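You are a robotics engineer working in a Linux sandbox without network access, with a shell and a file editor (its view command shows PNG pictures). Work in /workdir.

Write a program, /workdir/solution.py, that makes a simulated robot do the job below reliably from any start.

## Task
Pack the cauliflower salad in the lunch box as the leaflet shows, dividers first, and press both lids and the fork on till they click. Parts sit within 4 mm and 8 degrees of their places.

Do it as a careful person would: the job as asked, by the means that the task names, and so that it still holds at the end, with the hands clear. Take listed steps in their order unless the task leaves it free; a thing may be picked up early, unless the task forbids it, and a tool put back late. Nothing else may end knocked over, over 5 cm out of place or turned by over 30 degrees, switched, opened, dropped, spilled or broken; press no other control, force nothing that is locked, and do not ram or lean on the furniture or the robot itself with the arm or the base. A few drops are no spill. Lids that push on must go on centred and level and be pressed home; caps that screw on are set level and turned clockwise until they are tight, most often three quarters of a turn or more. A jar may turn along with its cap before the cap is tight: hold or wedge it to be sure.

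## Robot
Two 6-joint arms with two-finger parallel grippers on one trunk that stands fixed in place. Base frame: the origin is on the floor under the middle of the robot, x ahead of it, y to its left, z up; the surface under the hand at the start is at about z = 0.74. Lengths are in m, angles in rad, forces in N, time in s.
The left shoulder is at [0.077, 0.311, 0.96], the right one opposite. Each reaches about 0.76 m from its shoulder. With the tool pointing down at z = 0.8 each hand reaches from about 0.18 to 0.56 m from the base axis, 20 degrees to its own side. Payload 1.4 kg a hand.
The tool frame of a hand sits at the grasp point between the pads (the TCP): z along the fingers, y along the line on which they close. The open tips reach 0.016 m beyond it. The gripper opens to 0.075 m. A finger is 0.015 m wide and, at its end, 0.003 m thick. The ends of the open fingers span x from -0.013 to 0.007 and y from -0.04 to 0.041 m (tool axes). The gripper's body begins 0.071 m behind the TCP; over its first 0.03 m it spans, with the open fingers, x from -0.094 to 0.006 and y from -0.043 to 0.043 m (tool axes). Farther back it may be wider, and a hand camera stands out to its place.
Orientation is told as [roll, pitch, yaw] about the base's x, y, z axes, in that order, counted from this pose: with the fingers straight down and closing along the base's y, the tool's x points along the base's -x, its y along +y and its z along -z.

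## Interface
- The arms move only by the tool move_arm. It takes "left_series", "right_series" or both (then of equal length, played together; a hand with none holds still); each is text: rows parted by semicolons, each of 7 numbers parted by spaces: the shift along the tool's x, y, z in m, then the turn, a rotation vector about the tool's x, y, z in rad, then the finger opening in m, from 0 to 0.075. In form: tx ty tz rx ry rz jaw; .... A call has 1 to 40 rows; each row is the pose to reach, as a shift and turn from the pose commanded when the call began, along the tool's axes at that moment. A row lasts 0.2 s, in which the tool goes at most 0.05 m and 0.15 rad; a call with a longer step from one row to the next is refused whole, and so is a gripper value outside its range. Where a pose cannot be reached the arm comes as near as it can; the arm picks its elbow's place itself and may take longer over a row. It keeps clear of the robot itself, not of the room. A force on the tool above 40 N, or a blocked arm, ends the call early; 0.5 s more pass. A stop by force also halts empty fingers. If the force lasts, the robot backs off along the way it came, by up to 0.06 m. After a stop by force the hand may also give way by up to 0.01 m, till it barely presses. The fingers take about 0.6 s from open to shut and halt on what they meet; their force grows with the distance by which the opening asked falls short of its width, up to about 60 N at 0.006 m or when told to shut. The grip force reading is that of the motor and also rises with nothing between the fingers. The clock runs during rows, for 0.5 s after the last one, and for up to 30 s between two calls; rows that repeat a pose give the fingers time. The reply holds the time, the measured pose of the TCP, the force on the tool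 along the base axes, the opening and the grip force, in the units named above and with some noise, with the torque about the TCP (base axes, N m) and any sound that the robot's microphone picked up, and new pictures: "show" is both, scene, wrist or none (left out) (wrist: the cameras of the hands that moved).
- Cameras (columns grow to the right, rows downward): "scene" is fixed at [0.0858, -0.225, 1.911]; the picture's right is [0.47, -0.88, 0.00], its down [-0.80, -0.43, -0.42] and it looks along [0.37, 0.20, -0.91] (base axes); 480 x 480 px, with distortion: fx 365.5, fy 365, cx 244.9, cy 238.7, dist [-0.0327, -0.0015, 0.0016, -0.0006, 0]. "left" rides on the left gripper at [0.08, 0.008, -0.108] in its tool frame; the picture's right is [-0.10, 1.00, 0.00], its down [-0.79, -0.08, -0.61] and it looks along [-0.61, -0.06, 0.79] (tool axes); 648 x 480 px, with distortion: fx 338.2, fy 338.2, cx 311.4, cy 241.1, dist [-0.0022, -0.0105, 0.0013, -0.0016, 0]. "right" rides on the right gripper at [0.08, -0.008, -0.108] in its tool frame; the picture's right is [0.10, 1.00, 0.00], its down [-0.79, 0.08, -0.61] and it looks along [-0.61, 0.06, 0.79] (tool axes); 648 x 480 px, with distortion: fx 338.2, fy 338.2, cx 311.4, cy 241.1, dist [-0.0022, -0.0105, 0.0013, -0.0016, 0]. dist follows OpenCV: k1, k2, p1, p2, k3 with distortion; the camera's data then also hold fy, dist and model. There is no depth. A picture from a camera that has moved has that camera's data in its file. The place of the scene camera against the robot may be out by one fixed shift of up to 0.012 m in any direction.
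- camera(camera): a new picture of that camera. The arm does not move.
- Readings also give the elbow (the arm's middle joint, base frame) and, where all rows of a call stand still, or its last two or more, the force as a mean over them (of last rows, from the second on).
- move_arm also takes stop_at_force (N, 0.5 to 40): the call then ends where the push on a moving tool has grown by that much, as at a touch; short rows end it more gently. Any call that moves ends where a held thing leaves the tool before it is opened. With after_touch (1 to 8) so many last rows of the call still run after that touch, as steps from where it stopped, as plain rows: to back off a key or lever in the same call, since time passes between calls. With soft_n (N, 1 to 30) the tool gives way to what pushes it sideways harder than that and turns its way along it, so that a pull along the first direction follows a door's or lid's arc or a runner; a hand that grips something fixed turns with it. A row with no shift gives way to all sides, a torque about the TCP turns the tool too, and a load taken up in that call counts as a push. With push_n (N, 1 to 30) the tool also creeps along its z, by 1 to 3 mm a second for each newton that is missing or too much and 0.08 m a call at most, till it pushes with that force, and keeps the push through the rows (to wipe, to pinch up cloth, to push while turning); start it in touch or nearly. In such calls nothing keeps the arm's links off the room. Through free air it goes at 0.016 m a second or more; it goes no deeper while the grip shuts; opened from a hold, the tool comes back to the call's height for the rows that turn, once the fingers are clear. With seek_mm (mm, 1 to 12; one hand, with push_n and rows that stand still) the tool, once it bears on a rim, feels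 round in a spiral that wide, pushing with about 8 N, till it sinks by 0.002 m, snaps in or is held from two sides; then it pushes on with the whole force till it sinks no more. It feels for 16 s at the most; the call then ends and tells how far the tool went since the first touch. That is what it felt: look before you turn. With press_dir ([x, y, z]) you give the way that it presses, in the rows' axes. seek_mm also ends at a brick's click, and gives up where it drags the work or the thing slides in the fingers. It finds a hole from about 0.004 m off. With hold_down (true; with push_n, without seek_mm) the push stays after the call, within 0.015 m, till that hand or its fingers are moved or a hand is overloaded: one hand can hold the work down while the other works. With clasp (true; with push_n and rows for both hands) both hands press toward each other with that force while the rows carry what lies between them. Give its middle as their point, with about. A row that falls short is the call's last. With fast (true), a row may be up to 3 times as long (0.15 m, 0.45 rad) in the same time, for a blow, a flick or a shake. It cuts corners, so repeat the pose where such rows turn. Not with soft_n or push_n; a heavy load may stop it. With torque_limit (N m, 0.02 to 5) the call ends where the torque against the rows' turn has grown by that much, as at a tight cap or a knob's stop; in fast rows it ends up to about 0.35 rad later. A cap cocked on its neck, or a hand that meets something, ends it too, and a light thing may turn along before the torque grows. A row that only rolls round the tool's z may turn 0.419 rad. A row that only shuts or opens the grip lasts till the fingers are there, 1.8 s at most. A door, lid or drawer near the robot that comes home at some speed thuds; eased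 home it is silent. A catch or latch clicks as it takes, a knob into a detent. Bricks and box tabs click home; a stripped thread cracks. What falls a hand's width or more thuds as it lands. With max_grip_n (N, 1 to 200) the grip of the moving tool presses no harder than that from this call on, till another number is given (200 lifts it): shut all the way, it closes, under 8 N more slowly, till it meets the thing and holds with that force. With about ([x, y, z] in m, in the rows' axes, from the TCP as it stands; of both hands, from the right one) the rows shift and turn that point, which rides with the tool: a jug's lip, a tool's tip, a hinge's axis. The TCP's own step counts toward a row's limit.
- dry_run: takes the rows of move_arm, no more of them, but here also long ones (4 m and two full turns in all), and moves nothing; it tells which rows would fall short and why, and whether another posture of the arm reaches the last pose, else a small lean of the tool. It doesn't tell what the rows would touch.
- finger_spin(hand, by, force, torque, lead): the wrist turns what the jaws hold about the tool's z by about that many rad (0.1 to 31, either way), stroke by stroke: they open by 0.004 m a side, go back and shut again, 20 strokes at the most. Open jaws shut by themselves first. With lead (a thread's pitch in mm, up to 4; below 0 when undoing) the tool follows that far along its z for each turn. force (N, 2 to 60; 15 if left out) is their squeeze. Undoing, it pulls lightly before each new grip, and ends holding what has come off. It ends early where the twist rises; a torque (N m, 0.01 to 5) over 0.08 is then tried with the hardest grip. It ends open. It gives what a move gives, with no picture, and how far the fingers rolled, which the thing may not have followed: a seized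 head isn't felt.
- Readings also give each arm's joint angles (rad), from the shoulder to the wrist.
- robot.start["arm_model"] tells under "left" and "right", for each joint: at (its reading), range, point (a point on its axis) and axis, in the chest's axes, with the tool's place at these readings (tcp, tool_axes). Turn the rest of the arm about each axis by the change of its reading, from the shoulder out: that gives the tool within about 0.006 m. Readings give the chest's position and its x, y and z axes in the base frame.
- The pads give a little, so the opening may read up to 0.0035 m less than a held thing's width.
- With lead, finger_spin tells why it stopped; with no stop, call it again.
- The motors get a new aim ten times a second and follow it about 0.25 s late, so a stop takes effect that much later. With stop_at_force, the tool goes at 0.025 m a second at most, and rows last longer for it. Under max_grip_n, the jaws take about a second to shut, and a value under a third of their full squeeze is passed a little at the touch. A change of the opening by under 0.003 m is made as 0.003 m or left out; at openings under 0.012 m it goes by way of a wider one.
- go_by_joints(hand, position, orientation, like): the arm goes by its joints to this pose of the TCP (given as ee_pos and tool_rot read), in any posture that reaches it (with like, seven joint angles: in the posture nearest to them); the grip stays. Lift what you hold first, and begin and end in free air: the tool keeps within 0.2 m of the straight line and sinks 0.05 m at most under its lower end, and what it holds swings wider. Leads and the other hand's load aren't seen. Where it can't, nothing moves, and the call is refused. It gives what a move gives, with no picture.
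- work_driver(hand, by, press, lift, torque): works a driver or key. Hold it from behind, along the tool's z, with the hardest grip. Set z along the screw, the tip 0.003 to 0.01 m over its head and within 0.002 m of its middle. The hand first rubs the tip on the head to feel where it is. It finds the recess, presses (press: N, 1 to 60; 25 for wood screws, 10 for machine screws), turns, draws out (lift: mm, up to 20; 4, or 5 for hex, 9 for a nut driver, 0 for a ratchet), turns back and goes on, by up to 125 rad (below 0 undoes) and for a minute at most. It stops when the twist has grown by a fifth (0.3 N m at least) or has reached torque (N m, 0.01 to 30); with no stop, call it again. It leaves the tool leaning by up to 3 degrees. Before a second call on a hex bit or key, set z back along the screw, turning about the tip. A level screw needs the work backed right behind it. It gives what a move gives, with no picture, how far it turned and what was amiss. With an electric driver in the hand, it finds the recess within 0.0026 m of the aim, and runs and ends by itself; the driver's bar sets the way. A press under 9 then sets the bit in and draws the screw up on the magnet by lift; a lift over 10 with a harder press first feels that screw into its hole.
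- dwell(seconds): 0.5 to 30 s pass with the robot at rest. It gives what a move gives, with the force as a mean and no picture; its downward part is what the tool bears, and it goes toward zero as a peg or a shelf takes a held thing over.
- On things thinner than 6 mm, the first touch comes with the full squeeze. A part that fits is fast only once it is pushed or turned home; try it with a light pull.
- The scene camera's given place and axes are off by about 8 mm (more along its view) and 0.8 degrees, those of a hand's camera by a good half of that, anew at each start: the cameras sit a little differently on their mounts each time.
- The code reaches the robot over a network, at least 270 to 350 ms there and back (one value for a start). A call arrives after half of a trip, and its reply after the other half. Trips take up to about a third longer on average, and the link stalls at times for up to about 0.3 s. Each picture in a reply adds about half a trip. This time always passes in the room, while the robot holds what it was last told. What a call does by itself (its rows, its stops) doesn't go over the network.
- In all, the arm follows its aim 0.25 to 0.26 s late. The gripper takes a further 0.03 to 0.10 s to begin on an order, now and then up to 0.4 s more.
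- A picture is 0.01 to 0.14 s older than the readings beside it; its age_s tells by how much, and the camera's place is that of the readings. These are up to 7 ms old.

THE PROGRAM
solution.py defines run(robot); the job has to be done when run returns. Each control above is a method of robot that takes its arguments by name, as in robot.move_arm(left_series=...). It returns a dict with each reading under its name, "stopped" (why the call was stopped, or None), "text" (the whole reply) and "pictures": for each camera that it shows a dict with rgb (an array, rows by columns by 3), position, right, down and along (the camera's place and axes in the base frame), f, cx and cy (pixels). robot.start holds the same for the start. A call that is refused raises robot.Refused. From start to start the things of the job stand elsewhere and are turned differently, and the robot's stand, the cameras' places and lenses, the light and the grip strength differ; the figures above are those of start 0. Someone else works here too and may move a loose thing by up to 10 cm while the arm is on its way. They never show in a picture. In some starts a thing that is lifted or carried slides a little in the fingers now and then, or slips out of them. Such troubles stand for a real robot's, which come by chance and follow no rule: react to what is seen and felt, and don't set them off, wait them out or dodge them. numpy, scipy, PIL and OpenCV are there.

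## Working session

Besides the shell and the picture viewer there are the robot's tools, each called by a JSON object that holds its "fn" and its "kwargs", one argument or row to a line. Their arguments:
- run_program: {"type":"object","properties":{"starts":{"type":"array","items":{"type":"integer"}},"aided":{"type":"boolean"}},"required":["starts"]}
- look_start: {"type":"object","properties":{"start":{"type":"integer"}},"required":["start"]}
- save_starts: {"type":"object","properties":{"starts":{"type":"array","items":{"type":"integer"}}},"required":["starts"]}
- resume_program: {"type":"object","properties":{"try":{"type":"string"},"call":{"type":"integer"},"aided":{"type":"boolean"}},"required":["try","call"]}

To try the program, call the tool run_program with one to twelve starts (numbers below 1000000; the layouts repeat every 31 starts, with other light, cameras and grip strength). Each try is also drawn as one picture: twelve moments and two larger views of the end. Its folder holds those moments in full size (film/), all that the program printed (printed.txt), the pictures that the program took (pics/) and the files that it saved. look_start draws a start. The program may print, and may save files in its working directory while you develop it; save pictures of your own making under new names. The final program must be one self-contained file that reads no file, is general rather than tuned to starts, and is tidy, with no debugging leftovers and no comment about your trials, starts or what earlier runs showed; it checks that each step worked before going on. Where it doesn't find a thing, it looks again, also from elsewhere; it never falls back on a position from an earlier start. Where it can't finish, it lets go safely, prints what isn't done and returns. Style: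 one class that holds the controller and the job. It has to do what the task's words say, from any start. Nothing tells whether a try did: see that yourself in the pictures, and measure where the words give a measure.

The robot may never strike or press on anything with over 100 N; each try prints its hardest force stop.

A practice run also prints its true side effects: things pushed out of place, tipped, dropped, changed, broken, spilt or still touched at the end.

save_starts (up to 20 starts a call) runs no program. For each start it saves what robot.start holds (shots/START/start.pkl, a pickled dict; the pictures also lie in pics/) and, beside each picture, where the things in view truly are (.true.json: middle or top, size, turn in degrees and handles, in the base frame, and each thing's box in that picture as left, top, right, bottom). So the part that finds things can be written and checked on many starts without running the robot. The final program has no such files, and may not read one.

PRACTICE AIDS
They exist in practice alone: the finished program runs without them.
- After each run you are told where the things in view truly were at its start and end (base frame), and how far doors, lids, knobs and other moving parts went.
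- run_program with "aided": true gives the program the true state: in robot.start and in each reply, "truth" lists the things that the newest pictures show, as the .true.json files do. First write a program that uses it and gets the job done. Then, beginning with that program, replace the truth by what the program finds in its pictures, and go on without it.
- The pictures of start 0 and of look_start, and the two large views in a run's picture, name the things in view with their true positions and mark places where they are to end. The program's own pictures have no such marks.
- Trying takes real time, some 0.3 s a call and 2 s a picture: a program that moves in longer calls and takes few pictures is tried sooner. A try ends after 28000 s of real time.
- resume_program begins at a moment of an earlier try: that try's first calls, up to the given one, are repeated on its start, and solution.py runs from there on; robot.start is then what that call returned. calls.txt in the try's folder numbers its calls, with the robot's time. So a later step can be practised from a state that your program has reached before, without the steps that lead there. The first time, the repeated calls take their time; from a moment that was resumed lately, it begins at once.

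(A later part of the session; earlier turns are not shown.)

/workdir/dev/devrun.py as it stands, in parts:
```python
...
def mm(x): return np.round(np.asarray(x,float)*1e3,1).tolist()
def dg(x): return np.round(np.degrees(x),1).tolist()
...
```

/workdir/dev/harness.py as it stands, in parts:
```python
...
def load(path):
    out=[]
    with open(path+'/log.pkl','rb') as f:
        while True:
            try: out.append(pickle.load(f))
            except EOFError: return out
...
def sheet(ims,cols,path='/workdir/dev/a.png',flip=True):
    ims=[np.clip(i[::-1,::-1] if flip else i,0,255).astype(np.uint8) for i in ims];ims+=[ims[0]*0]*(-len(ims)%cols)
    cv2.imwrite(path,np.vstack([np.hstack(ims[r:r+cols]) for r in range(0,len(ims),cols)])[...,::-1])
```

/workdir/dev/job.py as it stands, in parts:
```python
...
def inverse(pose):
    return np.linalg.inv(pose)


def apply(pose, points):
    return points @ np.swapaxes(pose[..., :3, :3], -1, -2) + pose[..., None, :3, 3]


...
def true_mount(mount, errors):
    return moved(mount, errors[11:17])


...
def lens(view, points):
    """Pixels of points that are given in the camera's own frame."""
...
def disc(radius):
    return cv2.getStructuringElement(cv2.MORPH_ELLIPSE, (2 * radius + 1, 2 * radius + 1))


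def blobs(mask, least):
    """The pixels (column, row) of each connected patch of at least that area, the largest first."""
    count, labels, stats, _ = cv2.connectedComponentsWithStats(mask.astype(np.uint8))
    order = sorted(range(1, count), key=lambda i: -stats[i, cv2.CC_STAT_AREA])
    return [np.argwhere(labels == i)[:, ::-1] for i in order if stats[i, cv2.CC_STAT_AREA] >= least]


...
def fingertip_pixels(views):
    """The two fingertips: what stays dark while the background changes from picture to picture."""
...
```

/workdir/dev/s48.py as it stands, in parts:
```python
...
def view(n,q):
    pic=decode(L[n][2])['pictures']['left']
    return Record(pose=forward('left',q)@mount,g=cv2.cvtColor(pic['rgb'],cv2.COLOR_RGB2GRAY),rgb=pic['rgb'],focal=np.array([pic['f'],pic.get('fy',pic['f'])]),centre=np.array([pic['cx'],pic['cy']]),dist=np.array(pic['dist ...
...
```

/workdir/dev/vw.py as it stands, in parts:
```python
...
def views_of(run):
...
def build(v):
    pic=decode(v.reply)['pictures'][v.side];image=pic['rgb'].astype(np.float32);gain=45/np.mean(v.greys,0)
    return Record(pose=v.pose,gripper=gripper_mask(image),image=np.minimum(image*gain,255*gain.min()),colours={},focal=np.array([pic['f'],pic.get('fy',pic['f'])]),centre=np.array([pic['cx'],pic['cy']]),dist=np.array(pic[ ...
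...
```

```bash
cd /workdir && cat dev/src/f_plan.py dev/src/g_job.py
```

```text
    # ------------------------------------------------------------------------------ planning

    def seat(self, kind, index):
        """The pose that a thing is to have in the end. The pot's lid goes where the pot stands."""
        pose = self.box @ kind.places[index]
        if kind is POT_LID:
            pose[:2, 3] = apply(self.of_kind(POT)[0].pose, POT.height * UP[None])[0, :2]
        return pose

    def appraise(self, arm, tools, thing):
        """What it costs to take or leave a thing at each tool pose; infinite where it cannot be done."""
        room = np.minimum(self.reach(arm, tools), self.reach(arm, raised(tools, HOVER)))
        cost, ok = np.full(room.shape, np.inf), room > 0
        free = self.clearance(arm, tools[ok], hand_points(thing.kind.width + 0.004), self.obstacles(thing), 0.007)
        slant = np.arccos(np.clip(-tools[ok][:, 2, 2], -1, 1))
        cost[ok] = (np.where(free > -0.001, ((0.007 - free) / 0.004) ** 2, np.inf)
                    + ramp(room[ok], 0.2, 0) + 1.5 * np.maximum(slant - 0.35, 0))
        return cost

    def cheapest(self, arm, thing, pose, grips, give=NO_SLACK):
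        """For each grip the least cost of having a thing at a pose, and the turn and slack that give it."""
        turns = frame(about(2, np.array(thing.kind.turns)))
        variants = (turns[:, None] @ give.poses).reshape(-1, 4, 4)
        cost = self.appraise(arm, (pose @ variants)[:, None] @ grips, thing) + np.tile(give.cost, len(turns))[:, None]
        return cost.min(0), variants[cost.argmin(0)]

    def spots(self, thing, count=8):
        """Free and level places on the table for a thing, first those that both arms reach best."""
        low, high = self.board[:2, 3] + TABLE_LOW + 0.015, self.board[:2, 3] + TABLE_HIGH - 0.015
        yaws = np.arange(4) * np.pi / 2 if len(thing.kind.turns) <= 2 else [0]
        x, y, yaw = grid(np.arange(low[0], high[0], 0.02), np.arange(-0.4, 0.4, 0.02), yaws).T
        poses = frame(about(2, yaw), np.c_[x, y, 0 * x + TABLE + 0.01])
        points = apply(poses, thing.kind.edges * (1, 1, 0))
        height, step = self.ground(points)
        blocks = [block for block in self.obstacles(thing) if block.half[2] > BOARD.half[2] or block.half[0] < 0.1]
        room = nearest(points, blocks + [solid(self.box, BOX_SIZE)], 0.05).min(1)
        usable = ((points[..., :2] > low) & (points[..., :2] < high)).all((1, 2)) & (room > 0.012)
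        usable &= (np.ptp(height, axis=1) == 0) & (step.min(1) > 0.006)
        poses[:, 2, 3] = height[:, 0]
        rank = np.max([length(poses[:, :3, 3] - shoulder) for shoulder in SHOULDER.values()], 0) - 2 * room
        chosen = []
        for i in np.nonzero(usable)[0][np.argsort(rank[usable])]:
            if len(chosen) < count * len(yaws) and all(np.hypot(x[i] - x[j], y[i] - y[j]) > 0.05 or yaw[i] != yaw[j] for j in chosen):
                chosen.append(i)
        return poses[chosen]

    def plan(self, thing, index):
        """The cheapest first leg toward a place in the box: straight there, or to a spot on the table
        from which either hand takes the thing anew. None if there is no way."""
        grips, own = thing.kind.holds.poses, thing.kind.holds.cost
        give = thing.kind.sway if self.in_box(middle_of(thing)) else NO_SLACK
        takes = [self.cheapest(arm, thing, thing.pose, grips, give) for arm in self.arms]
        leaves = [self.cheapest(arm, thing, self.seat(thing.kind, index), grips, thing.kind.slack)[0] for arm in self.arms]

        def legs(spot, ends, rest):
            for arm, (take, turns), end in zip(self.arms, takes, ends):
                i = np.argmin(own + take + end)
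                yield Record(arm=arm, hold=grips[i], turn=turns[i], spot=spot, cost=own[i] + take[i] + end[i] + rest)

        best = min(legs(None, leaves, 0), key=lambda leg: leg.cost)
        least = RELAY + min((own + take).min() for take, _ in takes) + min((own + leave).min() for leave in leaves)
        for spot in self.spots(thing) if thing.kind is not DIVIDER else ():
            if best.cost > least + 0.1:
                there = [self.cheapest(arm, thing, spot, grips, thing.kind.table_slack)[0] for arm in self.arms]
                rest = RELAY + min((own + self.cheapest(arm, thing, spot, grips)[0] + leave).min()
                                   for arm, leave in zip(self.arms, leaves))
                best = min(best, *legs(spot, there, rest), key=lambda leg: leg.cost)
        return best if np.isfinite(best.cost) else None

    def opening(self, arm, thing, tool, width):
        """The opening that leaves the fingers as clear of the thing as of all else."""
        jaws, blocks = np.minimum(width + np.arange(0.004, 0.025, 0.001), OPEN), self.obstacles(thing)
        room = [min((jaw - width) / 2, self.clearance(arm, tool[None], hand_points(jaw), blocks)[0]) for jaw in jaws]
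        return jaws[np.argmax(room)]

    # ------------------------------------------------------------------------------ taking and leaving

    def line_up(self, arm, goal, entry, lever):
        """Sinks to the entry height over a pose of the tool."""
        for height in (0.058, 0.035):
            if height > entry + 0.005:
                self.creep(arm, raised(goal, height), lever)
        self.settle(arm, raised(goal, entry), lever)

    def lower(self, arm, goal, entry, lever):
        """Sinks on from the entry height. Tells how far above the pose the tool ends."""
        for height in np.linspace(entry, 0, int(entry / 0.018) + 2)[1:]:
            self.creep(arm, raised(goal, height), lever, free=False)
            if self.tool(arm)[2, 3] > goal[2, 3] + height + 0.007:
                break
        return self.tool(arm)[2, 3] - goal[2, 3]

    def pick(self, thing, leg):
        """Takes a thing up as planned. Tells whether it is in the hand."""
        arm, kind = leg.arm, thing.kind
        planned = thing.pose @ leg.turn @ leg.hold
        if not self.travel(arm, raised(planned, HOVER)):
            return False
        view = self.look(arm)
        if self.in_box(middle_of(thing)):
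            self.follow_box(view)
        thing.sure = self.confirm(thing, [view])
        goal = thing.pose @ leg.turn @ leg.hold
        if not thing.sure or length(offset(goal, planned)[:3]) > 0.012 or self.reach(arm, goal) < -0.015:
            return False
        jaw = self.opening(arm, thing, goal, kind.width)
        self.set_jaw(arm, jaw)
        self.line_up(arm, goal, 0.02, 0.04)
        down = self.lower(arm, goal, 0.02, 0.04) < 0.005
        if down:
            self.set_jaw(arm, 0, max_grip_n=kind.squeeze)
        if not down or abs(arm.width - kind.width) > 0.006:
            self.set_jaw(arm, jaw)
            self.rise(arm)
            thing.sure = False
            return False
        # The fingers centre the thing between them and turn it square to them.
        meant, thing.pose = inverse(leg.hold), thing.pose @ leg.turn
        arm.held, arm.grip = thing, inverse(moved(meant, offset(inverse(self.tool(arm)) @ thing.pose, meant) * (1, 0, 1, 0, 1, 0)))
        if kind is DIVIDER and not self.in_box(middle_of(thing)):
            self.room = self.room + carried(thing.pose, [RACK])
        self.rise(arm)
        return arm.held is not None

    def check_grip(self, arm, view):
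        """Corrects where the held thing sits in the fingers."""
        thing, tool = arm.held, self.tool(arm)
        found = self.match(thing.kind, tool @ inverse(arm.grip), [view], [0.003, 0.0007, 0.003, 0.005, 0.03, 0.005],
                           (20, 12, 6, 4), (), axes=tool[:3, :3])
        self.last_grip = found
        if found.score > 0.25:
            arm.grip = inverse(found.pose) @ tool
        thing.pose = tool @ inverse(arm.grip)

    def sight_seat(self, arm, view, index):
        """The place of the held thing as this view shows it, or None."""
        if not self.follow_box(view):
            return None
        if arm.held.kind is POT_LID:
            self.confirm(self.of_kind(POT)[0], [view], 0.02)
        return self.seat(arm.held.kind, index)

    def put(self, arm, spot, index):
        """Sets the held thing down on a spot, or else at its place. Tells whether it did."""
        thing, kind = arm.held, arm.held.kind
        for _ in range(4):
            target = self.seat(kind, index) if spot is None else spot
            cost, (variant,) = self.cheapest(arm, thing, target, arm.grip[None], kind.slack if spot is None else kind.table_slack)
            planned = target @ variant @ arm.grip
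            if not np.isfinite(cost[0]) or not self.travel(arm, raised(planned, HOVER)) or not arm.held:
                return False
            view = self.look(arm)
            self.check_grip(arm, view)
            if spot is None:
                target = self.sight_seat(arm, view, index)
            if target is None:
                self.recover_box(arm)
            elif length(offset(target @ variant @ arm.grip, planned) * (1, 1, 1, 0.1, 0.1, 0.1)) < 0.012:
                return self.set_down(arm, target, variant, index if spot is None else None)
            if not arm.held:
                break
        return False

    def set_down(self, arm, target, variant, index):
        """Lowers the held thing and lets it go. Over a place in the box it is first lined up by sight."""
        thing, kind = arm.held, arm.held.kind
        variant = raised(variant, 0 if index is None else kind.rest)
        lever = length(apply(inverse(arm.grip), kind.edges)).max()
        self.line_up(arm, target @ variant @ arm.grip, kind.entry, lever)
        for _ in range(3):
            seen = self.sight_seat(arm, self.look(arm), index) if arm.held and index is not None else None
            if seen is None:
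                break
            target = seen
            miss = length((apply(thing.pose, kind.edges) - apply(target @ variant, kind.edges))[:, :2]).mean()
            if miss < 0.001 or not self.settle(arm, raised(target @ variant @ arm.grip, kind.entry), lever):
                break
        goal = target @ variant @ arm.grip
        short = self.lower(arm, goal, kind.entry, lever) if arm.held else 1
        if index is not None and not self.clicked and short < 0.011 and (short > 0.003 or kind.slack is not NO_SLACK):
            self.settle(arm, goal, lever, free=False)
            short = self.tool(arm)[2, 3] - goal[2, 3]
        if not arm.held or short > 0.005 and not self.clicked:
            self.rise(arm, goal[2, 3] + HOVER - self.tool(arm)[2, 3])
            return False
        self.release(arm)
        thing.pose = target @ level(0, 0, 0, yaw_of(variant))
        return True

    def release(self, arm):
        thing, arm.held = arm.held, None
        self.set_jaw(arm, self.opening(arm, thing, self.tool(arm), max(arm.width + 0.001, thing.kind.width - 0.001)))
        self.rise(arm)

    def set_aside(self, arm):
        """Leaves the held thing on a free spot of the table."""
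        thing = arm.held
        for spot in self.spots(thing, 20):
            if not arm.held or self.put(arm, spot, None):
                break
        thing.sure = False

    def let_go(self, arm):
        """Frees the hand: on a free spot if there is one, else on whatever is below it."""
        self.set_aside(arm)
        if arm.held:
            start = self.tool(arm)
            path = line(start, raised(start, TABLE - arm.held.pose[2, 3]), step=0.005)
            self.drive(arm, path[np.logical_and.accumulate(self.reach(arm, path) > -0.02)], stop_at_force=12)
        if arm.held:
            self.release(arm)

    def press(self, thing):
        """Presses on a thing with the fingertips, harder and harder, till it clicks."""
        jaw, point = thing.kind.press
        heading, lean = grid(ROUND if len(thing.kind.turns) > 2 else (0, np.pi), np.arange(-0.2, 0.7, 0.05)).T
        tips = np.c_[np.where(lean > 0, 0.007, -0.005), 0 * lean, 0.016 + 0 * lean]
        holds = frame(attitude(heading, lean), point) @ frame(pos=-tips)
        costs = []
        for arm in self.arms:
            tools = thing.pose @ holds
            room = np.minimum(self.reach(arm, tools), self.reach(arm, raised(tools, HOVER)))
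            free = self.clearance(arm, tools, hand_points(jaw), self.obstacles(thing), 0.01)
            costs.append(np.where((room > 0.05) & (free > 0), ramp(room, 0.4, 0) + np.abs(lean - 0.1) - 50 * free, np.inf))
        side, best = np.unravel_index(np.argmin(costs), np.shape(costs))
        arm = self.arms[side]
        if not np.isfinite(costs[side][best]) or not self.travel(arm, raised(thing.pose @ holds[best], HOVER)):
            return
        self.set_jaw(arm, jaw)
        view = self.look(arm)
        if thing.kind is not BOX_LID:
            self.follow_box(view)
        if not self.confirm(thing, [view], 0.03):
            return
        goal = raised(level(*thing.pose[:3, 3], yaw_of(thing.pose)) @ holds[best], -0.002)
        self.line_up(arm, goal, 0.012, 0.03)
        self.lower(arm, goal, 0.012, 0.03)
        tip = apply(forward(arm.side, arm.q), tips[best][None])[0]
        rest, per_newton = arm.aim, -jacobian(arm.side, arm.q, tip)[2] / JOINT_STIFFNESS
        for force in range(4, 40, 3):
            stopped = self.play(arm, [rest + force * per_newton] * 3, jaw)
            self.last_force = force
            if stopped or self.clicked or arm.force[2] > 33:
                break
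        if not stopped:
            self.play(arm, [rest + force * per_newton / 2, rest, rest], jaw)
        self.rise(arm)

    # ------------------------------------------------------------------------------ the job

    def misplacement(self, thing, index):
        """How far a thing is from a place, as a share of the 4 mm and 8 degrees that are allowed."""
        kind = thing.kind
        gap = inverse(self.seat(kind, index)) @ thing.pose
        turn = 0 if len(kind.turns) > 2 else np.abs((yaw_of(gap) - np.array(kind.turns) + np.pi) % (2 * np.pi) - np.pi).min()
        return max(length(apply(gap, UP[None] * kind.height / 2)[0, :2]) / 0.004, np.hypot(tilt_of(gap), turn) / np.radians(8))

    def next_move(self, kind):
        """The thing to be packed next and the number of its place: first one that lies amiss in the box."""
        own = self.of_kind(kind)
        free = [i for i in range(len(kind.places)) if i not in [thing.place for thing in own]]
        loose = [thing for thing in own if thing.place is None]
        for thing in loose:
            if self.in_box(middle_of(thing)):
                return thing, min(free, key=lambda i: length(self.seat(kind, i)[:3, 3] - middle_of(thing)))
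        return min(loose, key=lambda thing: thing.tries + length(middle_of(thing) - self.box[:3, 3])), free[0]

    def advance(self, thing, index):
        """Carries a thing one leg toward its place, and checks how it has come to rest."""
        leg, self.clicked = self.plan(thing, index), False
        if leg is None or not self.pick(thing, leg):
            thing.tries += 1
            if thing.sure and not thing.kind.press and self.misplacement(thing, index) < self.allowance(thing):
                thing.place = index
            return
        arm, kind = leg.arm, thing.kind
        if not (self.put(arm, leg.spot, index) or arm.held and self.put(arm, leg.spot, index)):
            thing.tries += 1
            if arm.held:
                self.let_go(arm)
        elif leg.spot is not None:
            thing.sure = self.confirm(thing, [self.look(arm)])
        elif kind.press:
            thing.place = index
            if not self.clicked and (kind is not FORK or self.inspect([thing])):
                self.press(thing)
            thing.fast = self.clicked
            if not thing.fast:
                thing.place, thing.sure = None, False
        else:
            view, thing.place = self.look(arm), index
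            if not (self.follow_box(view) and self.confirm(thing, [view]) and self.misplacement(thing, index) < 0.6):
                self.inspect([thing])
            thing.fast = kind is DIVIDER and thing.place is not None
        if thing.fast:
            thing.pose = self.seat(kind, index)

    @staticmethod
    def allowance(thing):
        """The misplacement that passes. It leaves room for errors of measurement, less after each try."""
        return min(0.72 + 0.08 * thing.tries, 1.05)

    def inspect(self, things):
        """Measures packed things from three sides; those that are amiss count as loose again."""
        views = self.look_around(np.mean([middle_of(thing) for thing in things], 0))
        for thing in things:
            thing.sure = self.confirm(thing, views, 0.03)
            if not thing.sure or self.misplacement(thing, thing.place) > self.allowance(thing):
                thing.place, thing.tries = None, thing.tries + 1
        return all(thing.place is not None for thing in things)

    def pack(self, kind):
        for _ in range(6 * len(kind.places) + 8):
            own = self.of_kind(kind)
            doubtful = [thing for thing in self.things if not thing.sure and (thing.kind is kind or self.in_box(middle_of(thing)))]
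            if self.missing(kind):
                self.survey()
            elif doubtful:
                self.study(doubtful[0])
            elif any(thing.place is None for thing in own):
                self.advance(*self.next_move(kind))
            elif kind.slack is NO_SLACK or self.inspect(own):
                return
        raise RuntimeError(f"a {kind.name} is not in its place")

    def prepare(self):
        self.locate_box()
        for arm in (self.right, self.left):
            self.calibrate(arm)
        self.sightings = []
        self.survey()

    def review(self):
        """Measures the loose food once more before the lid shuts it in, and repacks what has shifted."""
        for kind in (FLORET, CUCUMBER):
            for thing in self.of_kind(kind):
                thing.tries = max(thing.tries, 3)
            self.pack(kind)

    def work(self):
        try:
            self.prepare()
            for kind in STEPS:
                if kind is BOX_LID:
                    self.review()
                self.pack(kind)
        except (RuntimeError, self.robot.Refused) as trouble:
            print("Stopped:", trouble)
        for arm in self.arms:
            if arm.held:
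                self.let_go(arm)
            self.park(arm)
        undone = [kind.name for kind in STEPS if sum(thing.place is not None for thing in self.of_kind(kind)) < len(kind.places)]
        print("Not done: " + ", ".join(undone) if undone else "The lunch box is packed and shut, with the fork on it.")
```

```bash
cd /workdir && cat dev/devrun.py dev/harness.py dev/vw.py dev/s49.py dev/ed.py; ls runs | tail -20
```

```text
"""Development runner: logs against the truth and keeps checkpoints."""
from job import *
from harness import *
import glob
NAMES={'floret':'raw floret','corn cup':'sweet corn cup','fork':'picnic fork'}
def mm(x): return np.round(np.asarray(x,float)*1e3,1).tolist()
def dg(x): return np.round(np.degrees(x),1).tolist()
class Dev(Packer):
    quiet=True
    def say(s,*a): print(s.robot.n,*a,flush=True)
    def look(s,arm):
        v=super().look(arm);v.n=s.robot.n
        for t in s.robot.truth or []:
            if t['name']=='lunch box': s.tbox=t
        pickle.dump((s.robot.n,arm.side,v.pose,s.tool(arm),s.box,[(t.kind.name,t.pose,t.place,t is arm.held) for t in s.things],arm.grip if arm.held else None,arm.greys[:20],arm.width),open('views.pkl','ab'))
        return v
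    def true(s,thing):
        T=[t for t in s.robot.truth or [] if t['name']==NAMES.get(thing.kind.name,thing.kind.name)]
        return min(T,key=lambda t:length(t['centre']-middle_of(thing))) if T else None
    def err(s,thing):
        t=s.true(thing)
        return 'e%s t%d/%d'%(mm(middle_of(thing)-t['centre']),np.degrees(tilt_of(thing.pose)),t['tilt']) if t else ''
    def rel(s,thing):
        """estimated and true offset from the nearest place, in the box frame"""
        t=s.true(thing);P=min(thing.kind.places,key=lambda P:length((s.box@P)[:3,3]-thing.pose[:3,3]));m=P[:3,3]+UP*thing.kind.height/2
        e=apply(inverse(s.box),middle_of(thing)[None])[0]-m;o='est%s t%d'%(mm(e),np.degrees(tilt_of(thing.pose)))
        if t and hasattr(s,'tbox'): o+=' TRUE%s t%d'%(mm(about(2,-yaw_of(s.box))@(np.array(t['centre'])-s.tbox['centre']+(0,0,.025))-m),t['tilt'])
        return o
    def confirm(s,thing,views,*a):
        before=thing.pose;r=super().confirm(thing,views,*a);f=s.last_confirm
        s.say('  confirm',thing.kind.name[:8],len(views),'sc%.2f seen%.2f'%(f.score,f.seen),'d',mm(f.pose[:3,3]-before[:3,3]),s.rel(thing) if s.in_box(middle_of(thing)) else s.err(thing));return r
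    def follow_box(s,view):
        b=s.box;r=super().follow_box(view);f=s.last_box
        if not s.quiet or not r: s.say('  box sh%.2f seen%.2f'%(f.share,f.seen),'d',mm(f.pose[:3,3]-b[:3,3]),dg(yaw_of(f.pose)-yaw_of(b)),'z',mm(f.pose[2,3]-TABLE),'e',mm(f.pose[:2,3]-s.tbox['centre'][:2]) if hasattr(s,'tbox') else '')
        return r
    def check_grip(s,arm,view):
        g=inverse(arm.grip);r=super().check_grip(arm,view);f=s.last_grip;d=offset(inverse(s.tool(arm))@f.pose,g)
        s.say('  grip sc%.2f seen%.2f'%(f.score,f.seen),'w',mm(arm.width),'d',mm(d[:3]),dg(d[3:]),s.err(arm.held));return r
    def lower(s,arm,goal,entry,lever):
        r=super().lower(arm,goal,entry,lever);d=offset(s.tool(arm),goal)
        s.say('  down',mm(d[:3]),dg(d[3:]),'att',np.round(np.degrees(angles_of(goal))).tolist(),'F',arm.force.round(0).tolist());return r
    def release(s,arm):
        t=arm.held
        if s.in_box(middle_of(t)): s.say('  let go',s.rel(t).split(' TRUE')[0],'F',arm.force.round(0).tolist())
        super().release(arm)
    def pick(s,thing,leg):
        s.say('PICK',thing.kind.name,thing.pose[:2,3].round(3),leg.arm.side,'cost%.1f'%leg.cost,'direct' if leg.spot is None else leg.spot[:2,3].round(2))
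        r=super().pick(thing,leg)
        if not r: s.say('  PICK FAILED w',mm(leg.arm.width))
        return r
    def put(s,*a):
        r=super().put(*a)
        if not r: s.say('  PUT FAILED')
        return r
    def press(s,thing):
        s.say('PRESS',thing.kind.name);s.last_force=None;super().press(thing);s.say('  pressed',s.last_force,s.clicked)
    def study(s,thing):
        s.say('STUDY',thing.kind.name,thing.pose[:2,3].round(3));super().study(thing);s.say('  studied',[round(float(f.score),2) for f in s.last_finds],s.err(thing))
    def inspect(s,things):
        s.say('INSPECT',len(things));return super().inspect(things)
    def survey(s):
        s.say('SURVEY');super().survey();s.say('  missing',[(k.name,s.missing(k)) for k in STEPS if s.missing(k)],'unsure',[t.kind.name for t in s.things if not t.sure])
    def plan(s,thing,place):
        r=super().plan(thing,place)
        if r is None: s.say('NO PLAN',thing.kind.name,thing.pose[:3,3].round(3),dg(tilt_of(thing.pose)))
        return r
    def next_move(s,kind):
        s.save();return super().next_move(kind)
    def pack(s,kind):
        s.save();super().pack(kind);s.say('DONE',kind.name)
    def save(s):
        pickle.dump({k:v for k,v in s.__dict__.items() if k!='robot' and not k.startswith(('last_','all_'))},open('ck%d.pkl'%s.robot.n,'wb'))
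    @classmethod
    def resume(cls,robot,run,n):
        s=cls.__new__(cls);s.__dict__.update(pickle.load(open('/workdir/runs/%s/ck%d.pkl'%(run,n),'rb')));s.robot=Rec(robot);s.robot.n=n
        for t in s.things: t.kind=[k for k in STEPS if k.name==t.kind.name][0]
        s.clicked=False
        if run.startswith('013'):
            s.room=ROBOT_BODY+carried(s.board,[BOARD,LEAFLET,WALL])+s.room[5:]
            for t in s.of_kind(DIVIDER): t.pose,t.fast=s.seat(DIVIDER,t.place),True
        return s
def whole(robot,p=None):
    p=p or Dev(Rec(robot));t=time.time();c=time.process_time()
    p.work();p.say('END',int(time.time()-t),int(time.process_time()-c))
"""Development only: records every call, and keeps checkpoints for resume_program."""
import pickle,sys,os,time,traceback,cv2,numpy as np
np.set_printoptions(precision=4,suppress=True,linewidth=170)
class Rec:
    def __init__(s,robot):
        s.r=robot;s.Refused=robot.Refused;s.start=robot.start;s.n=0;s.f=open('log.pkl','wb');s.truth=robot.start.get('truth');s.put('start',{},robot.start);s.last=robot.start
    def put(s,name,kw,r):
        r=dict(r);r['pictures']={k:{**p,'rgb':cv2.imencode('.png',p['rgb'],[cv2.IMWRITE_PNG_COMPRESSION,1])[1]} for k,p in (r.get('pictures') or {}).items()}
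        pickle.dump((name,kw,r),s.f);s.f.flush()
    def __getattr__(s,name):
        def call(**kw):
            r=getattr(s.r,name)(**kw);s.n+=1;s.put(name,kw,r);s.last=r
            if r.get('truth'): s.truth=r['truth']
            notes=[l for l in r['text'].split('\n') if l and not l.startswith(('left_','right_','chest','time','stops so','left joints allow','right joints allow'))]
            if notes and name!='camera': print('   !',s.n,name,notes)
            return r
        return call
def load(path):
    out=[]
    with open(path+'/log.pkl','rb') as f:
        while True:
            try: out.append(pickle.load(f))
            except EOFError: return out
def decode(r):
    r=dict(r);r['pictures']={k:{**p,'rgb':cv2.imdecode(p['rgb'],1)} for k,p in r['pictures'].items()};return r
class Replay:
    def __init__(s,path,at=0): s.L=load(path);s.start=decode(s.L[0][2]);s.n=at;s.Refused=KeyError;s.truth=None
    def __getattr__(s,name):
        def call(**kw):
            s.n+=1;assert s.L[s.n][0]==name,(s.n,name,s.L[s.n][0]);r=decode(s.L[s.n][2]);s.truth=r.get('truth') or s.truth;s.last=r;return r
        return call
def sheet(ims,cols,path='/workdir/dev/a.png',flip=True):
    ims=[np.clip(i[::-1,::-1] if flip else i,0,255).astype(np.uint8) for i in ims];ims+=[ims[0]*0]*(-len(ims)%cols)
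    cv2.imwrite(path,np.vstack([np.hstack(ims[r:r+cols]) for r in range(0,len(ims),cols)])[...,::-1])
"""Views of a dev run, rebuilt from its log."""
from devrun import *
def views_of(run):
    L=load('/workdir/runs/'+run);out=[];f=open('/workdir/runs/%s/views.pkl'%run,'rb')
    recs=[]
    while True:
        try: recs.append(pickle.load(f))
        except EOFError: break
    cams=[i for i,(a,b,r) in enumerate(L) if a=='camera' and b['camera']!='scene']
    base=recs[0][0]-cams[0]
    for n,side,pose,tool,box,things,grip,greys,width in recs:
        out.append(Record(n=n,side=side,pose=pose,tool=tool,box=box,things=things,grip=grip,greys=greys,width=width,reply=L[n-base][2]))
    return out
def build(v):
    pic=decode(v.reply)['pictures'][v.side];image=pic['rgb'].astype(np.float32);gain=45/np.mean(v.greys,0)
    return Record(pose=v.pose,gripper=gripper_mask(image),image=np.minimum(image*gain,255*gain.min()),colours={},focal=np.array([pic['f'],pic.get('fy',pic['f'])]),centre=np.array([pic['cx'],pic['cy']]),dist=np.array(pic['dist']))
KIND={k.name:k for k in STEPS}
def dots(im,view,pts,col,s=1):
    for u in project(view,pts)*s+(s-1)/2: cv2.circle(im,tuple(np.rint(u*16).astype(int)),12,col,-1,cv2.LINE_AA,4)
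from vw import *
run=sys.argv[1];ns=[int(a) for a in sys.argv[2:]]
ims=[]
V=views_of(run)
for i,v in enumerate(V):
    if v.n not in ns: continue
    view=build(v);im=np.clip(view.image*1.0,0,255).astype(np.uint8).copy()
    nxt=V[min(i+1,len(V)-1)]
    for k,P,pl,h in v.things:
        if k in('floret','cucumber chunk') and not h: continue
        for piece in KIND[k].parts:
            if in_view(view,P[:3,3]) or h: dots(im,view,outline(view,apply(P,piece.corners),.004)[0],(255,0,0) if h else (0,0,255))
    dots(im,view,outline(view,apply(v.box,BOX_SHELL.corners),.008)[0],(255,255,0))
    ims.append(im)
sheet(ims,2)
def sub(path,old,new,count=1):
    s=open(path).read();assert s.count(old)>=1,(path,old);open(path,'w').write(s.replace(old,new,count))
def between(path,a,b,new):
    s=open(path).read();i=s.index(a);j=s.index(b,i+1) if b else len(s);open(path,'w').write(s[:i]+new+s[j:])
A,B,C,D,F,G,H=['/workdir/dev/src/'+n+'.py' for n in('a_base','b_pics','c_things','d_ctrl','e_find','f_plan','g_job')]
011_start6
011_start7
011_start8
011_start9
012_start31
013_start40
014_start40
015_start40
016_start39
017_start40
018_start40
019_start40
020_start40
021_start40
022_start40
023_start40
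024_start31
024_start32
024_start33
024_start34
```

```bash
cd /workdir && head -60 runs/024_start34/printed.txt | cut -c1-220; cat > dev/s52.py <<'E'
from vw import *
ims=[]
for run in ('024_start34','024_start32','024_start33','024_start31'):
    p=pickle.load(open(sorted(glob.glob('/workdir/runs/%s/ck*.pkl'%run))[0],'rb'))
    V=views_of(run)
    for arm in p['arms']:
        print(run,arm.side,arm.tips.round(1).tolist(),'mount',mm(arm.errors[11:14]),dg(arm.errors[14:17]),'j',dg(arm.errors[:6]))
        v=[v for v in V if v.side==arm.side][3];view=build(v)
        im=np.clip(view.image*1.3,0,255).astype(np.uint8)
        tips=(FINGERTIP + (0, OPEN / 2, 0)) * np.array([[1, -1, 1], [1, 1, 1]])
        px=lens(view,apply(inverse(true_mount(arm.mount,arm.errors)),tips));print('   model',px.round(1).tolist())
        row=[]
        for t in arm.tips:
            u,w=np.rint(t).astype(int);c=cv2.resize(im[w-25:w+25,u-25:u+25],None,fx=5,fy=5,interpolation=cv2.INTER_CUBIC)
            cv2.circle(c,tuple(np.rint((t-(u-25,w-25))*5+2).astype(int)),3,(255,0,0),-1);row.append(c)
        ims+=row
sheet(ims,4,flip=False)
E
OMP_NUM_THREADS=1 python dev/s52.py
```

```text
56 SURVEY
75   missing [] unsure []
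75 PICK divider [ 0.355 -0.359] right cost0.0 direct
77   confirm divider 1 sc0.98 seen0.81 d [-0.4, -1.0, -0.1] e[-0.7, -1.9, -0.2] t0/0
83   down [-0.9, -0.0, -0.2] [0.1, 0.4, -0.1] att [89.0, 7.0, 0.0] F [1.0, -0.0, 3.0]
87   grip sc0.24 seen0.28 w 2.3 d [0.2, 0.8, -1.7] [0.1, 0.2, 0.1] e[-1.0, -0.2, -0.6] t0/1
93   down [1.7, 0.1, 30.8] [0.3, -0.3, 0.0] att [-7.0, 7.0, -0.0] F [1.0, -1.0, 9.0]
94   PUT FAILED
96   grip sc0.00 seen0.30 w 2.3 d [-0.1, 0.2, -0.3] [0.0, 0.1, 0.0] e[0.6, -0.8, -1.4] t0/7
104   down [0.8, 0.9, 26.7] [0.3, -0.6, 0.1] att [-7.0, 8.0, -0.0] F [1.0, -0.0, 8.0]
105   PUT FAILED
107   grip sc0.10 seen0.35 w 2.3 d [-0.3, 0.1, -0.1] [0.0, 0.1, -0.0] e[3.6, 2.5, -0.3] t0/14
112   down [-0.6, 0.4, 12.3] [0.4, -0.3, 0.2] att [90.0, 7.0, 0.0] F [0.0, -2.0, 9.0]
113   PUT FAILED
115   grip sc0.11 seen0.34 w 2.3 d [-0.4, 0.1, -0.2] [0.0, 0.1, 0.0] e[3.1, 2.1, -1.5] t0/12
121   down [-1.3, -0.7, 11.3] [-0.3, 0.3, -0.1] att [90.0, 7.0, 0.0] F [-1.0, -3.0, 9.0]
122   PUT FAILED
124   grip sc0.09 seen0.48 w 2.3 d [-0.3, 0.1, -0.3] [0.0, 0.1, -0.0] e[3.1, 1.6, -1.2] t0/10
131   down [-0.4, -0.9, 5.6] [-0.2, 0.2, 0.0] att [90.0, 7.0, 0.0] F [-1.0, -2.0, 9.0]
132   PUT FAILED
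134   grip sc0.12 seen0.48 w 2.3 d [-0.2, 0.3, -0.6] [0.0, 0.1, 0.0] e[2.5, 0.8, -0.7] t0/5
141   down [-0.5, 0.7, 4.7] [0.1, -0.2, 0.0] att [90.0, 7.0, 0.0] F [0.0, -1.0, 7.0]
143 STUDY divider [ 0.279 -0.1  ]
149   studied [0.88] e[-1.4, -0.5, 2.5] t0/0
149 PICK divider [ 0.311 -0.358] right cost0.0 direct
151   confirm divider 1 sc0.97 seen0.83 d [-4.7, 2.1, 0.2] e[-1.1, -0.2, -0.4] t0/4
159   down [-0.3, 0.0, 0.1] [0.7, -0.2, -0.2] att [87.0, 7.0, -0.0] F [1.0, -0.0, 2.0]
163   grip sc0.12 seen0.30 w 2.3 d [-0.2, 0.6, -1.2] [0.1, 0.2, 0.0] e[0.1, 0.1, -1.6] t0/1
171   down [0.8, 0.1, 1.7] [0.1, 0.1, -0.0] att [-7.0, 8.0, -0.0] F [0.0, 0.0, 2.0]
171   let go est[0.7, 0.2, 1.7] t0 F [0.0, 0.0, 2.0]
174   confirm divider 1 sc1.00 seen0.70 d [-1.0, 2.4, -0.1] est[-1.2, 2.3, -0.1] t0 TRUE[0.4, 3.6, 0.3] t0
174 INSPECT 1
180   confirm divider 3 sc0.95 seen0.69 d [0.7, 0.2, -1.0] est[-0.6, 2.6, -1.1] t0 TRUE[0.4, 3.6, 0.3] t0
180 PICK divider [ 0.276 -0.098] right cost0.0 direct
182   confirm divider 1 sc1.00 seen0.83 d [1.9, -0.4, -0.0] e[0.5, -0.9, 2.5] t0/0
189   down [-0.5, -0.3, -0.4] [-0.5, -0.4, 0.5] att [88.0, 0.0, -0.0] F [1.0, 0.0, 3.0]
193   grip sc0.45 seen0.26 w 2.3 d [0.0, 0.8, -1.5] [0.1, 0.5, 0.1] e[-2.0, 0.1, 3.1] t0/1
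198   down [0.5, 0.1, 44.3] [-0.1, -0.5, -0.1] att [-6.0, -0.0, -0.0] F [1.0, 0.0, 8.0]
199   PUT FAILED
201   grip sc0.77 seen0.28 w 2.3 d [-0.0, 0.1, -0.1] [0.0, 0.4, 0.1] e[-2.4, 0.1, 3.7] t0/2
206   down [-3.2, -0.4, 34.1] [0.3, 0.7, 0.1] att [-6.0, 0.0, 0.0] F [-1.0, -0.0, 11.0]
207   PUT FAILED
209   grip sc0.93 seen0.30 w 2.3 d [0.0, -0.2, 0.3] [-0.0, 0.3, 0.1] e[1.1, -2.4, 4.1] t0/7
217   down [-1.0, 0.0, 9.9] [-0.2, -0.1, -0.4] att [90.0, 1.0, 0.0] F [-2.0, -1.0, 7.0]
218   PUT FAILED
220   grip sc0.82 seen0.28 w 2.3 d [-0.0, 0.1, -0.1] [0.0, 0.4, 0.1] e[1.8, -0.9, 4.5] t0/4
226   down [0.2, 1.0, 8.3] [0.0, -0.3, -0.2] att [90.0, 1.0, 0.0] F [0.0, 2.0, 6.0]
227   PUT FAILED
229   grip sc0.75 seen0.43 w 2.3 d [-0.1, -0.0, -0.1] [-0.0, 0.4, 0.1] e[2.2, -0.9, 3.9] t0/4
237   down [1.7, 1.2, 8.1] [-0.0, -0.8, -0.3] att [91.0, 1.0, 0.0] F [-1.0, 1.0, 7.0]
238   PUT FAILED
240   grip sc0.76 seen0.41 w 2.3 d [0.0, -0.0, 0.1] [-0.0, 0.4, 0.1] e[1.6, -0.8, 3.3] t0/4
245   down [0.1, 0.9, 7.7] [-0.1, -0.1, 0.2] att [91.0, 2.0, 0.0] F [0.0, 1.0, 6.0]
246   PUT FAILED
248   grip sc0.92 seen0.30 w 2.3 d [0.1, -0.2, 0.4] [-0.0, 0.3, 0.1] e[0.5, 1.1, 3.8] t0/4
255   down [0.3, 0.6, 9.1] [0.3, 0.0, 0.1] att [1.0, 2.0, 0.0] F [-1.0, -2.0, 6.0]
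256   PUT FAILED
258   grip sc0.96 seen0.30 w 2.3 d [0.5, -0.1, 0.1] [-0.0, 0.2, 0.1] e[-0.2, 0.6, 4.6] t0/4
264   down [-1.5, -0.9, 8.6] [-0.4, -0.1, 0.0] att [1.0, 2.0, 0.0] F [1.0, 0.0, 6.0]
265   PUT FAILED
024_start34 left [[212.9, 203.7], [404.1, 187.3]] mount [-4.0, 1.5, 3.1] [0.1, -0.4, 0.1] j [0.2, 0.0, -0.7, 1.6, -0.2, -2.5]
   model [[213.1, 203.6], [403.8, 187.4]]
024_start34 right [[221.5, 186.7], [404.5, 197.4]] mount [-2.2, -0.5, -1.7] [-0.6, -0.0, 1.4] j [-0.2, -0.4, 0.5, 1.6, -0.4, -4.9]
   model [[220.9, 186.8], [405.8, 197.8]]
024_start32 left [[229.3, 207.3], [411.6, 191.4]] mount [2.2, -4.1, -1.1] [0.0, -0.7, 0.2] j [-0.2, -0.1, 0.0, 2.0, 0.8, 1.3]
   model [[229.1, 207.2], [411.6, 191.6]]
024_start32 right [[233.7, 180.2], [414.9, 196.3]] mount [-1.4, -4.4, -3.0] [-0.0, -0.8, -0.0] j [0.2, -0.4, 0.3, 1.3, 0.8, 2.3]
   model [[233.6, 180.2], [415.1, 196.3]]
024_start33 left [[210.9, 213.8], [395.3, 198.1]] mount [1.3, 3.5, 1.4] [-0.2, -0.1, -0.0] j [0.5, 0.2, 0.6, -2.3, -2.5, -1.1]
   model [[211.0, 213.9], [395.3, 198.0]]
024_start33 right [[217.9, 197.7], [400.9, 213.9]] mount [2.7, 0.9, 1.3] [0.4, -0.3, 0.0] j [0.2, -0.5, -0.2, -2.4, -2.0, -4.6]
   model [[217.9, 197.8], [401.0, 213.9]]
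024_start31 left [[218.2, 209.7], [412.4, 191.7]] mount [-3.7, -0.2, 6.6] [0.2, -0.2, 0.6] j [0.1, 0.7, -0.5, -2.4, -0.3, 1.0]
   model [[218.3, 209.7], [412.4, 191.8]]
024_start31 right [[217.6, 195.7], [396.5, 209.4]] mount [3.3, 0.3, -2.7] [-0.5, 0.0, 0.4] j [0.1, -0.6, -0.3, -1.1, -0.8, 0.5]
   model [[217.7, 195.8], [396.9, 209.3]]
```

View /workdir/dev/a.png

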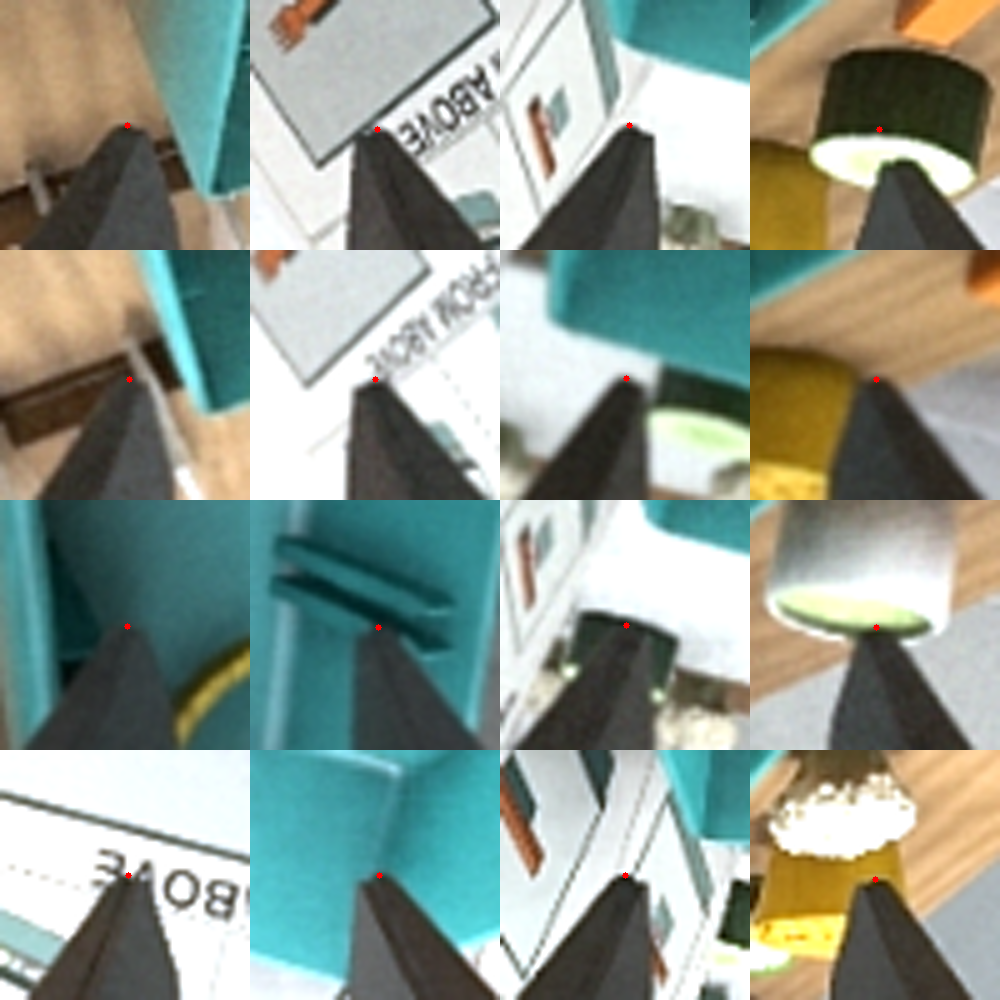

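```bash
cd /workdir && cat > dev/s53.py <<'E'
from vw import *
ims=[]
def tips2(views,pc):
    light = np.percentile([view.image.max(2) for view in views], pc, axis=0).astype(np.float32)
    soft = cv2.GaussianBlur(light, (0, 0), 1)
    dark = soft < np.median(soft[440:, 250:400]) + 45
    pixels = blobs(cv2.morphologyEx(dark.astype(np.uint8), cv2.MORPH_OPEN, disc(2)), 1)[0]
    tips = []
    for half in (pixels[pixels[:, 0] < 310], pixels[pixels[:, 0] >= 310]):
        u, v = np.rint(half[half[:, 1] <= half[:, 1].min() + 1].mean(0)).astype(int)
        patch = cv2.resize(light[v - 9:v + 12, u - 12:u + 13], None, fx=8, fy=8, interpolation=cv2.INTER_CUBIC)
        rows, columns = np.nonzero(patch < (np.median(patch[:32]) + patch[120:].min()) / 2)
        top = np.sort(rows)[20]
        tips.append((np.array([columns[rows < top + 16].mean(), top]) + 0.5) / 8 - 0.5 + (u - 12, v - 9))
    return np.array(tips),light
for run in ('024_start34','024_start32','024_start33','024_start31'):
    V=views_of(run)
    for side in('left','right'):
        vs=[build(v) for v in V if v.side==side and v.n<(56)][:13]
        print(run,side,len(vs),fingertip_pixels(vs).round(1).tolist())
        for pc in (80,92,100):
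            t,light=tips2(vs,pc);print('    ',pc,t.round(1).tolist(),np.median(light[440:, 250:400]).round())
            if run=='024_start34':
                for tt in t:
                    u,w=np.rint(tt).astype(int);c=cv2.resize(np.dstack([light[w-20:w+20,u-20:u+20]]*3),None,fx=5,fy=5,interpolation=cv2.INTER_CUBIC)
                    cv2.circle(c,tuple(np.rint((tt-(u-20,w-20))*5+2).astype(int)),2,(255,0,0),-1);ims.append(c)
sheet(ims,6,flip=False)
E
OMP_NUM_THREADS=1 python dev/s53.py
```

```text
024_start34 left 11 [[212.9, 203.7], [404.1, 187.3]]
     80 [[212.9, 203.7], [404.1, 187.3]] 55.0
     92 [[213.0, 203.7], [404.0, 187.4]] 63.0
     100 [[213.0, 203.6], [404.0, 187.6]] 77.0
024_start34 right 13 [[221.6, 186.7], [408.7, 203.3]]
     80 [[221.6, 186.7], [408.7, 203.3]] 60.0
     92 [[221.7, 186.8], [408.7, 203.2]] 62.0
     100 [[221.7, 186.8], [408.8, 203.6]] 65.0
024_start32 left 11 [[229.4, 207.4], [411.7, 191.4]]
     80 [[229.4, 207.4], [411.7, 191.4]] 68.0
     92 [[229.3, 207.3], [411.7, 191.6]] 75.0
     100 [[229.3, 207.3], [411.6, 191.4]] 78.0
024_start32 right 13 [[233.7, 180.2], [414.9, 196.3]]
     80 [[233.7, 180.2], [414.9, 196.3]] 41.0
     92 [[233.7, 180.1], [415.1, 196.2]] 45.0
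     100 [[233.7, 180.1], [414.9, 196.3]] 51.0
024_start33 left 13 [[210.9, 213.8], [395.3, 198.1]]
     80 [[210.9, 213.8], [395.3, 198.1]] 55.0
     92 [[210.9, 213.9], [395.2, 198.2]] 63.0
     100 [[210.8, 213.8], [395.2, 198.1]] 69.0
024_start33 right 13 [[217.9, 197.7], [400.9, 213.9]]
     80 [[217.9, 197.7], [400.9, 213.9]] 57.0
     92 [[217.8, 197.6], [401.0, 214.1]] 61.0
     100 [[217.8, 197.6], [401.0, 213.9]] 65.0
024_start31 left 13 [[218.3, 209.7], [412.4, 191.7]]
     80 [[218.3, 209.7], [412.4, 191.7]] 50.0
     92 [[218.4, 209.7], [412.6, 191.6]] 52.0
     100 [[218.3, 209.7], [412.6, 191.7]] 56.0
024_start31 right 13 [[217.6, 195.7], [396.4, 209.4]]
     80 [[217.6, 195.7], [396.4, 209.4]] 58.0
     92 [[217.6, 195.7], [396.7, 209.7]] 66.0
     100 [[217.7, 195.7], [396.6, 209.7]] 78.0
```

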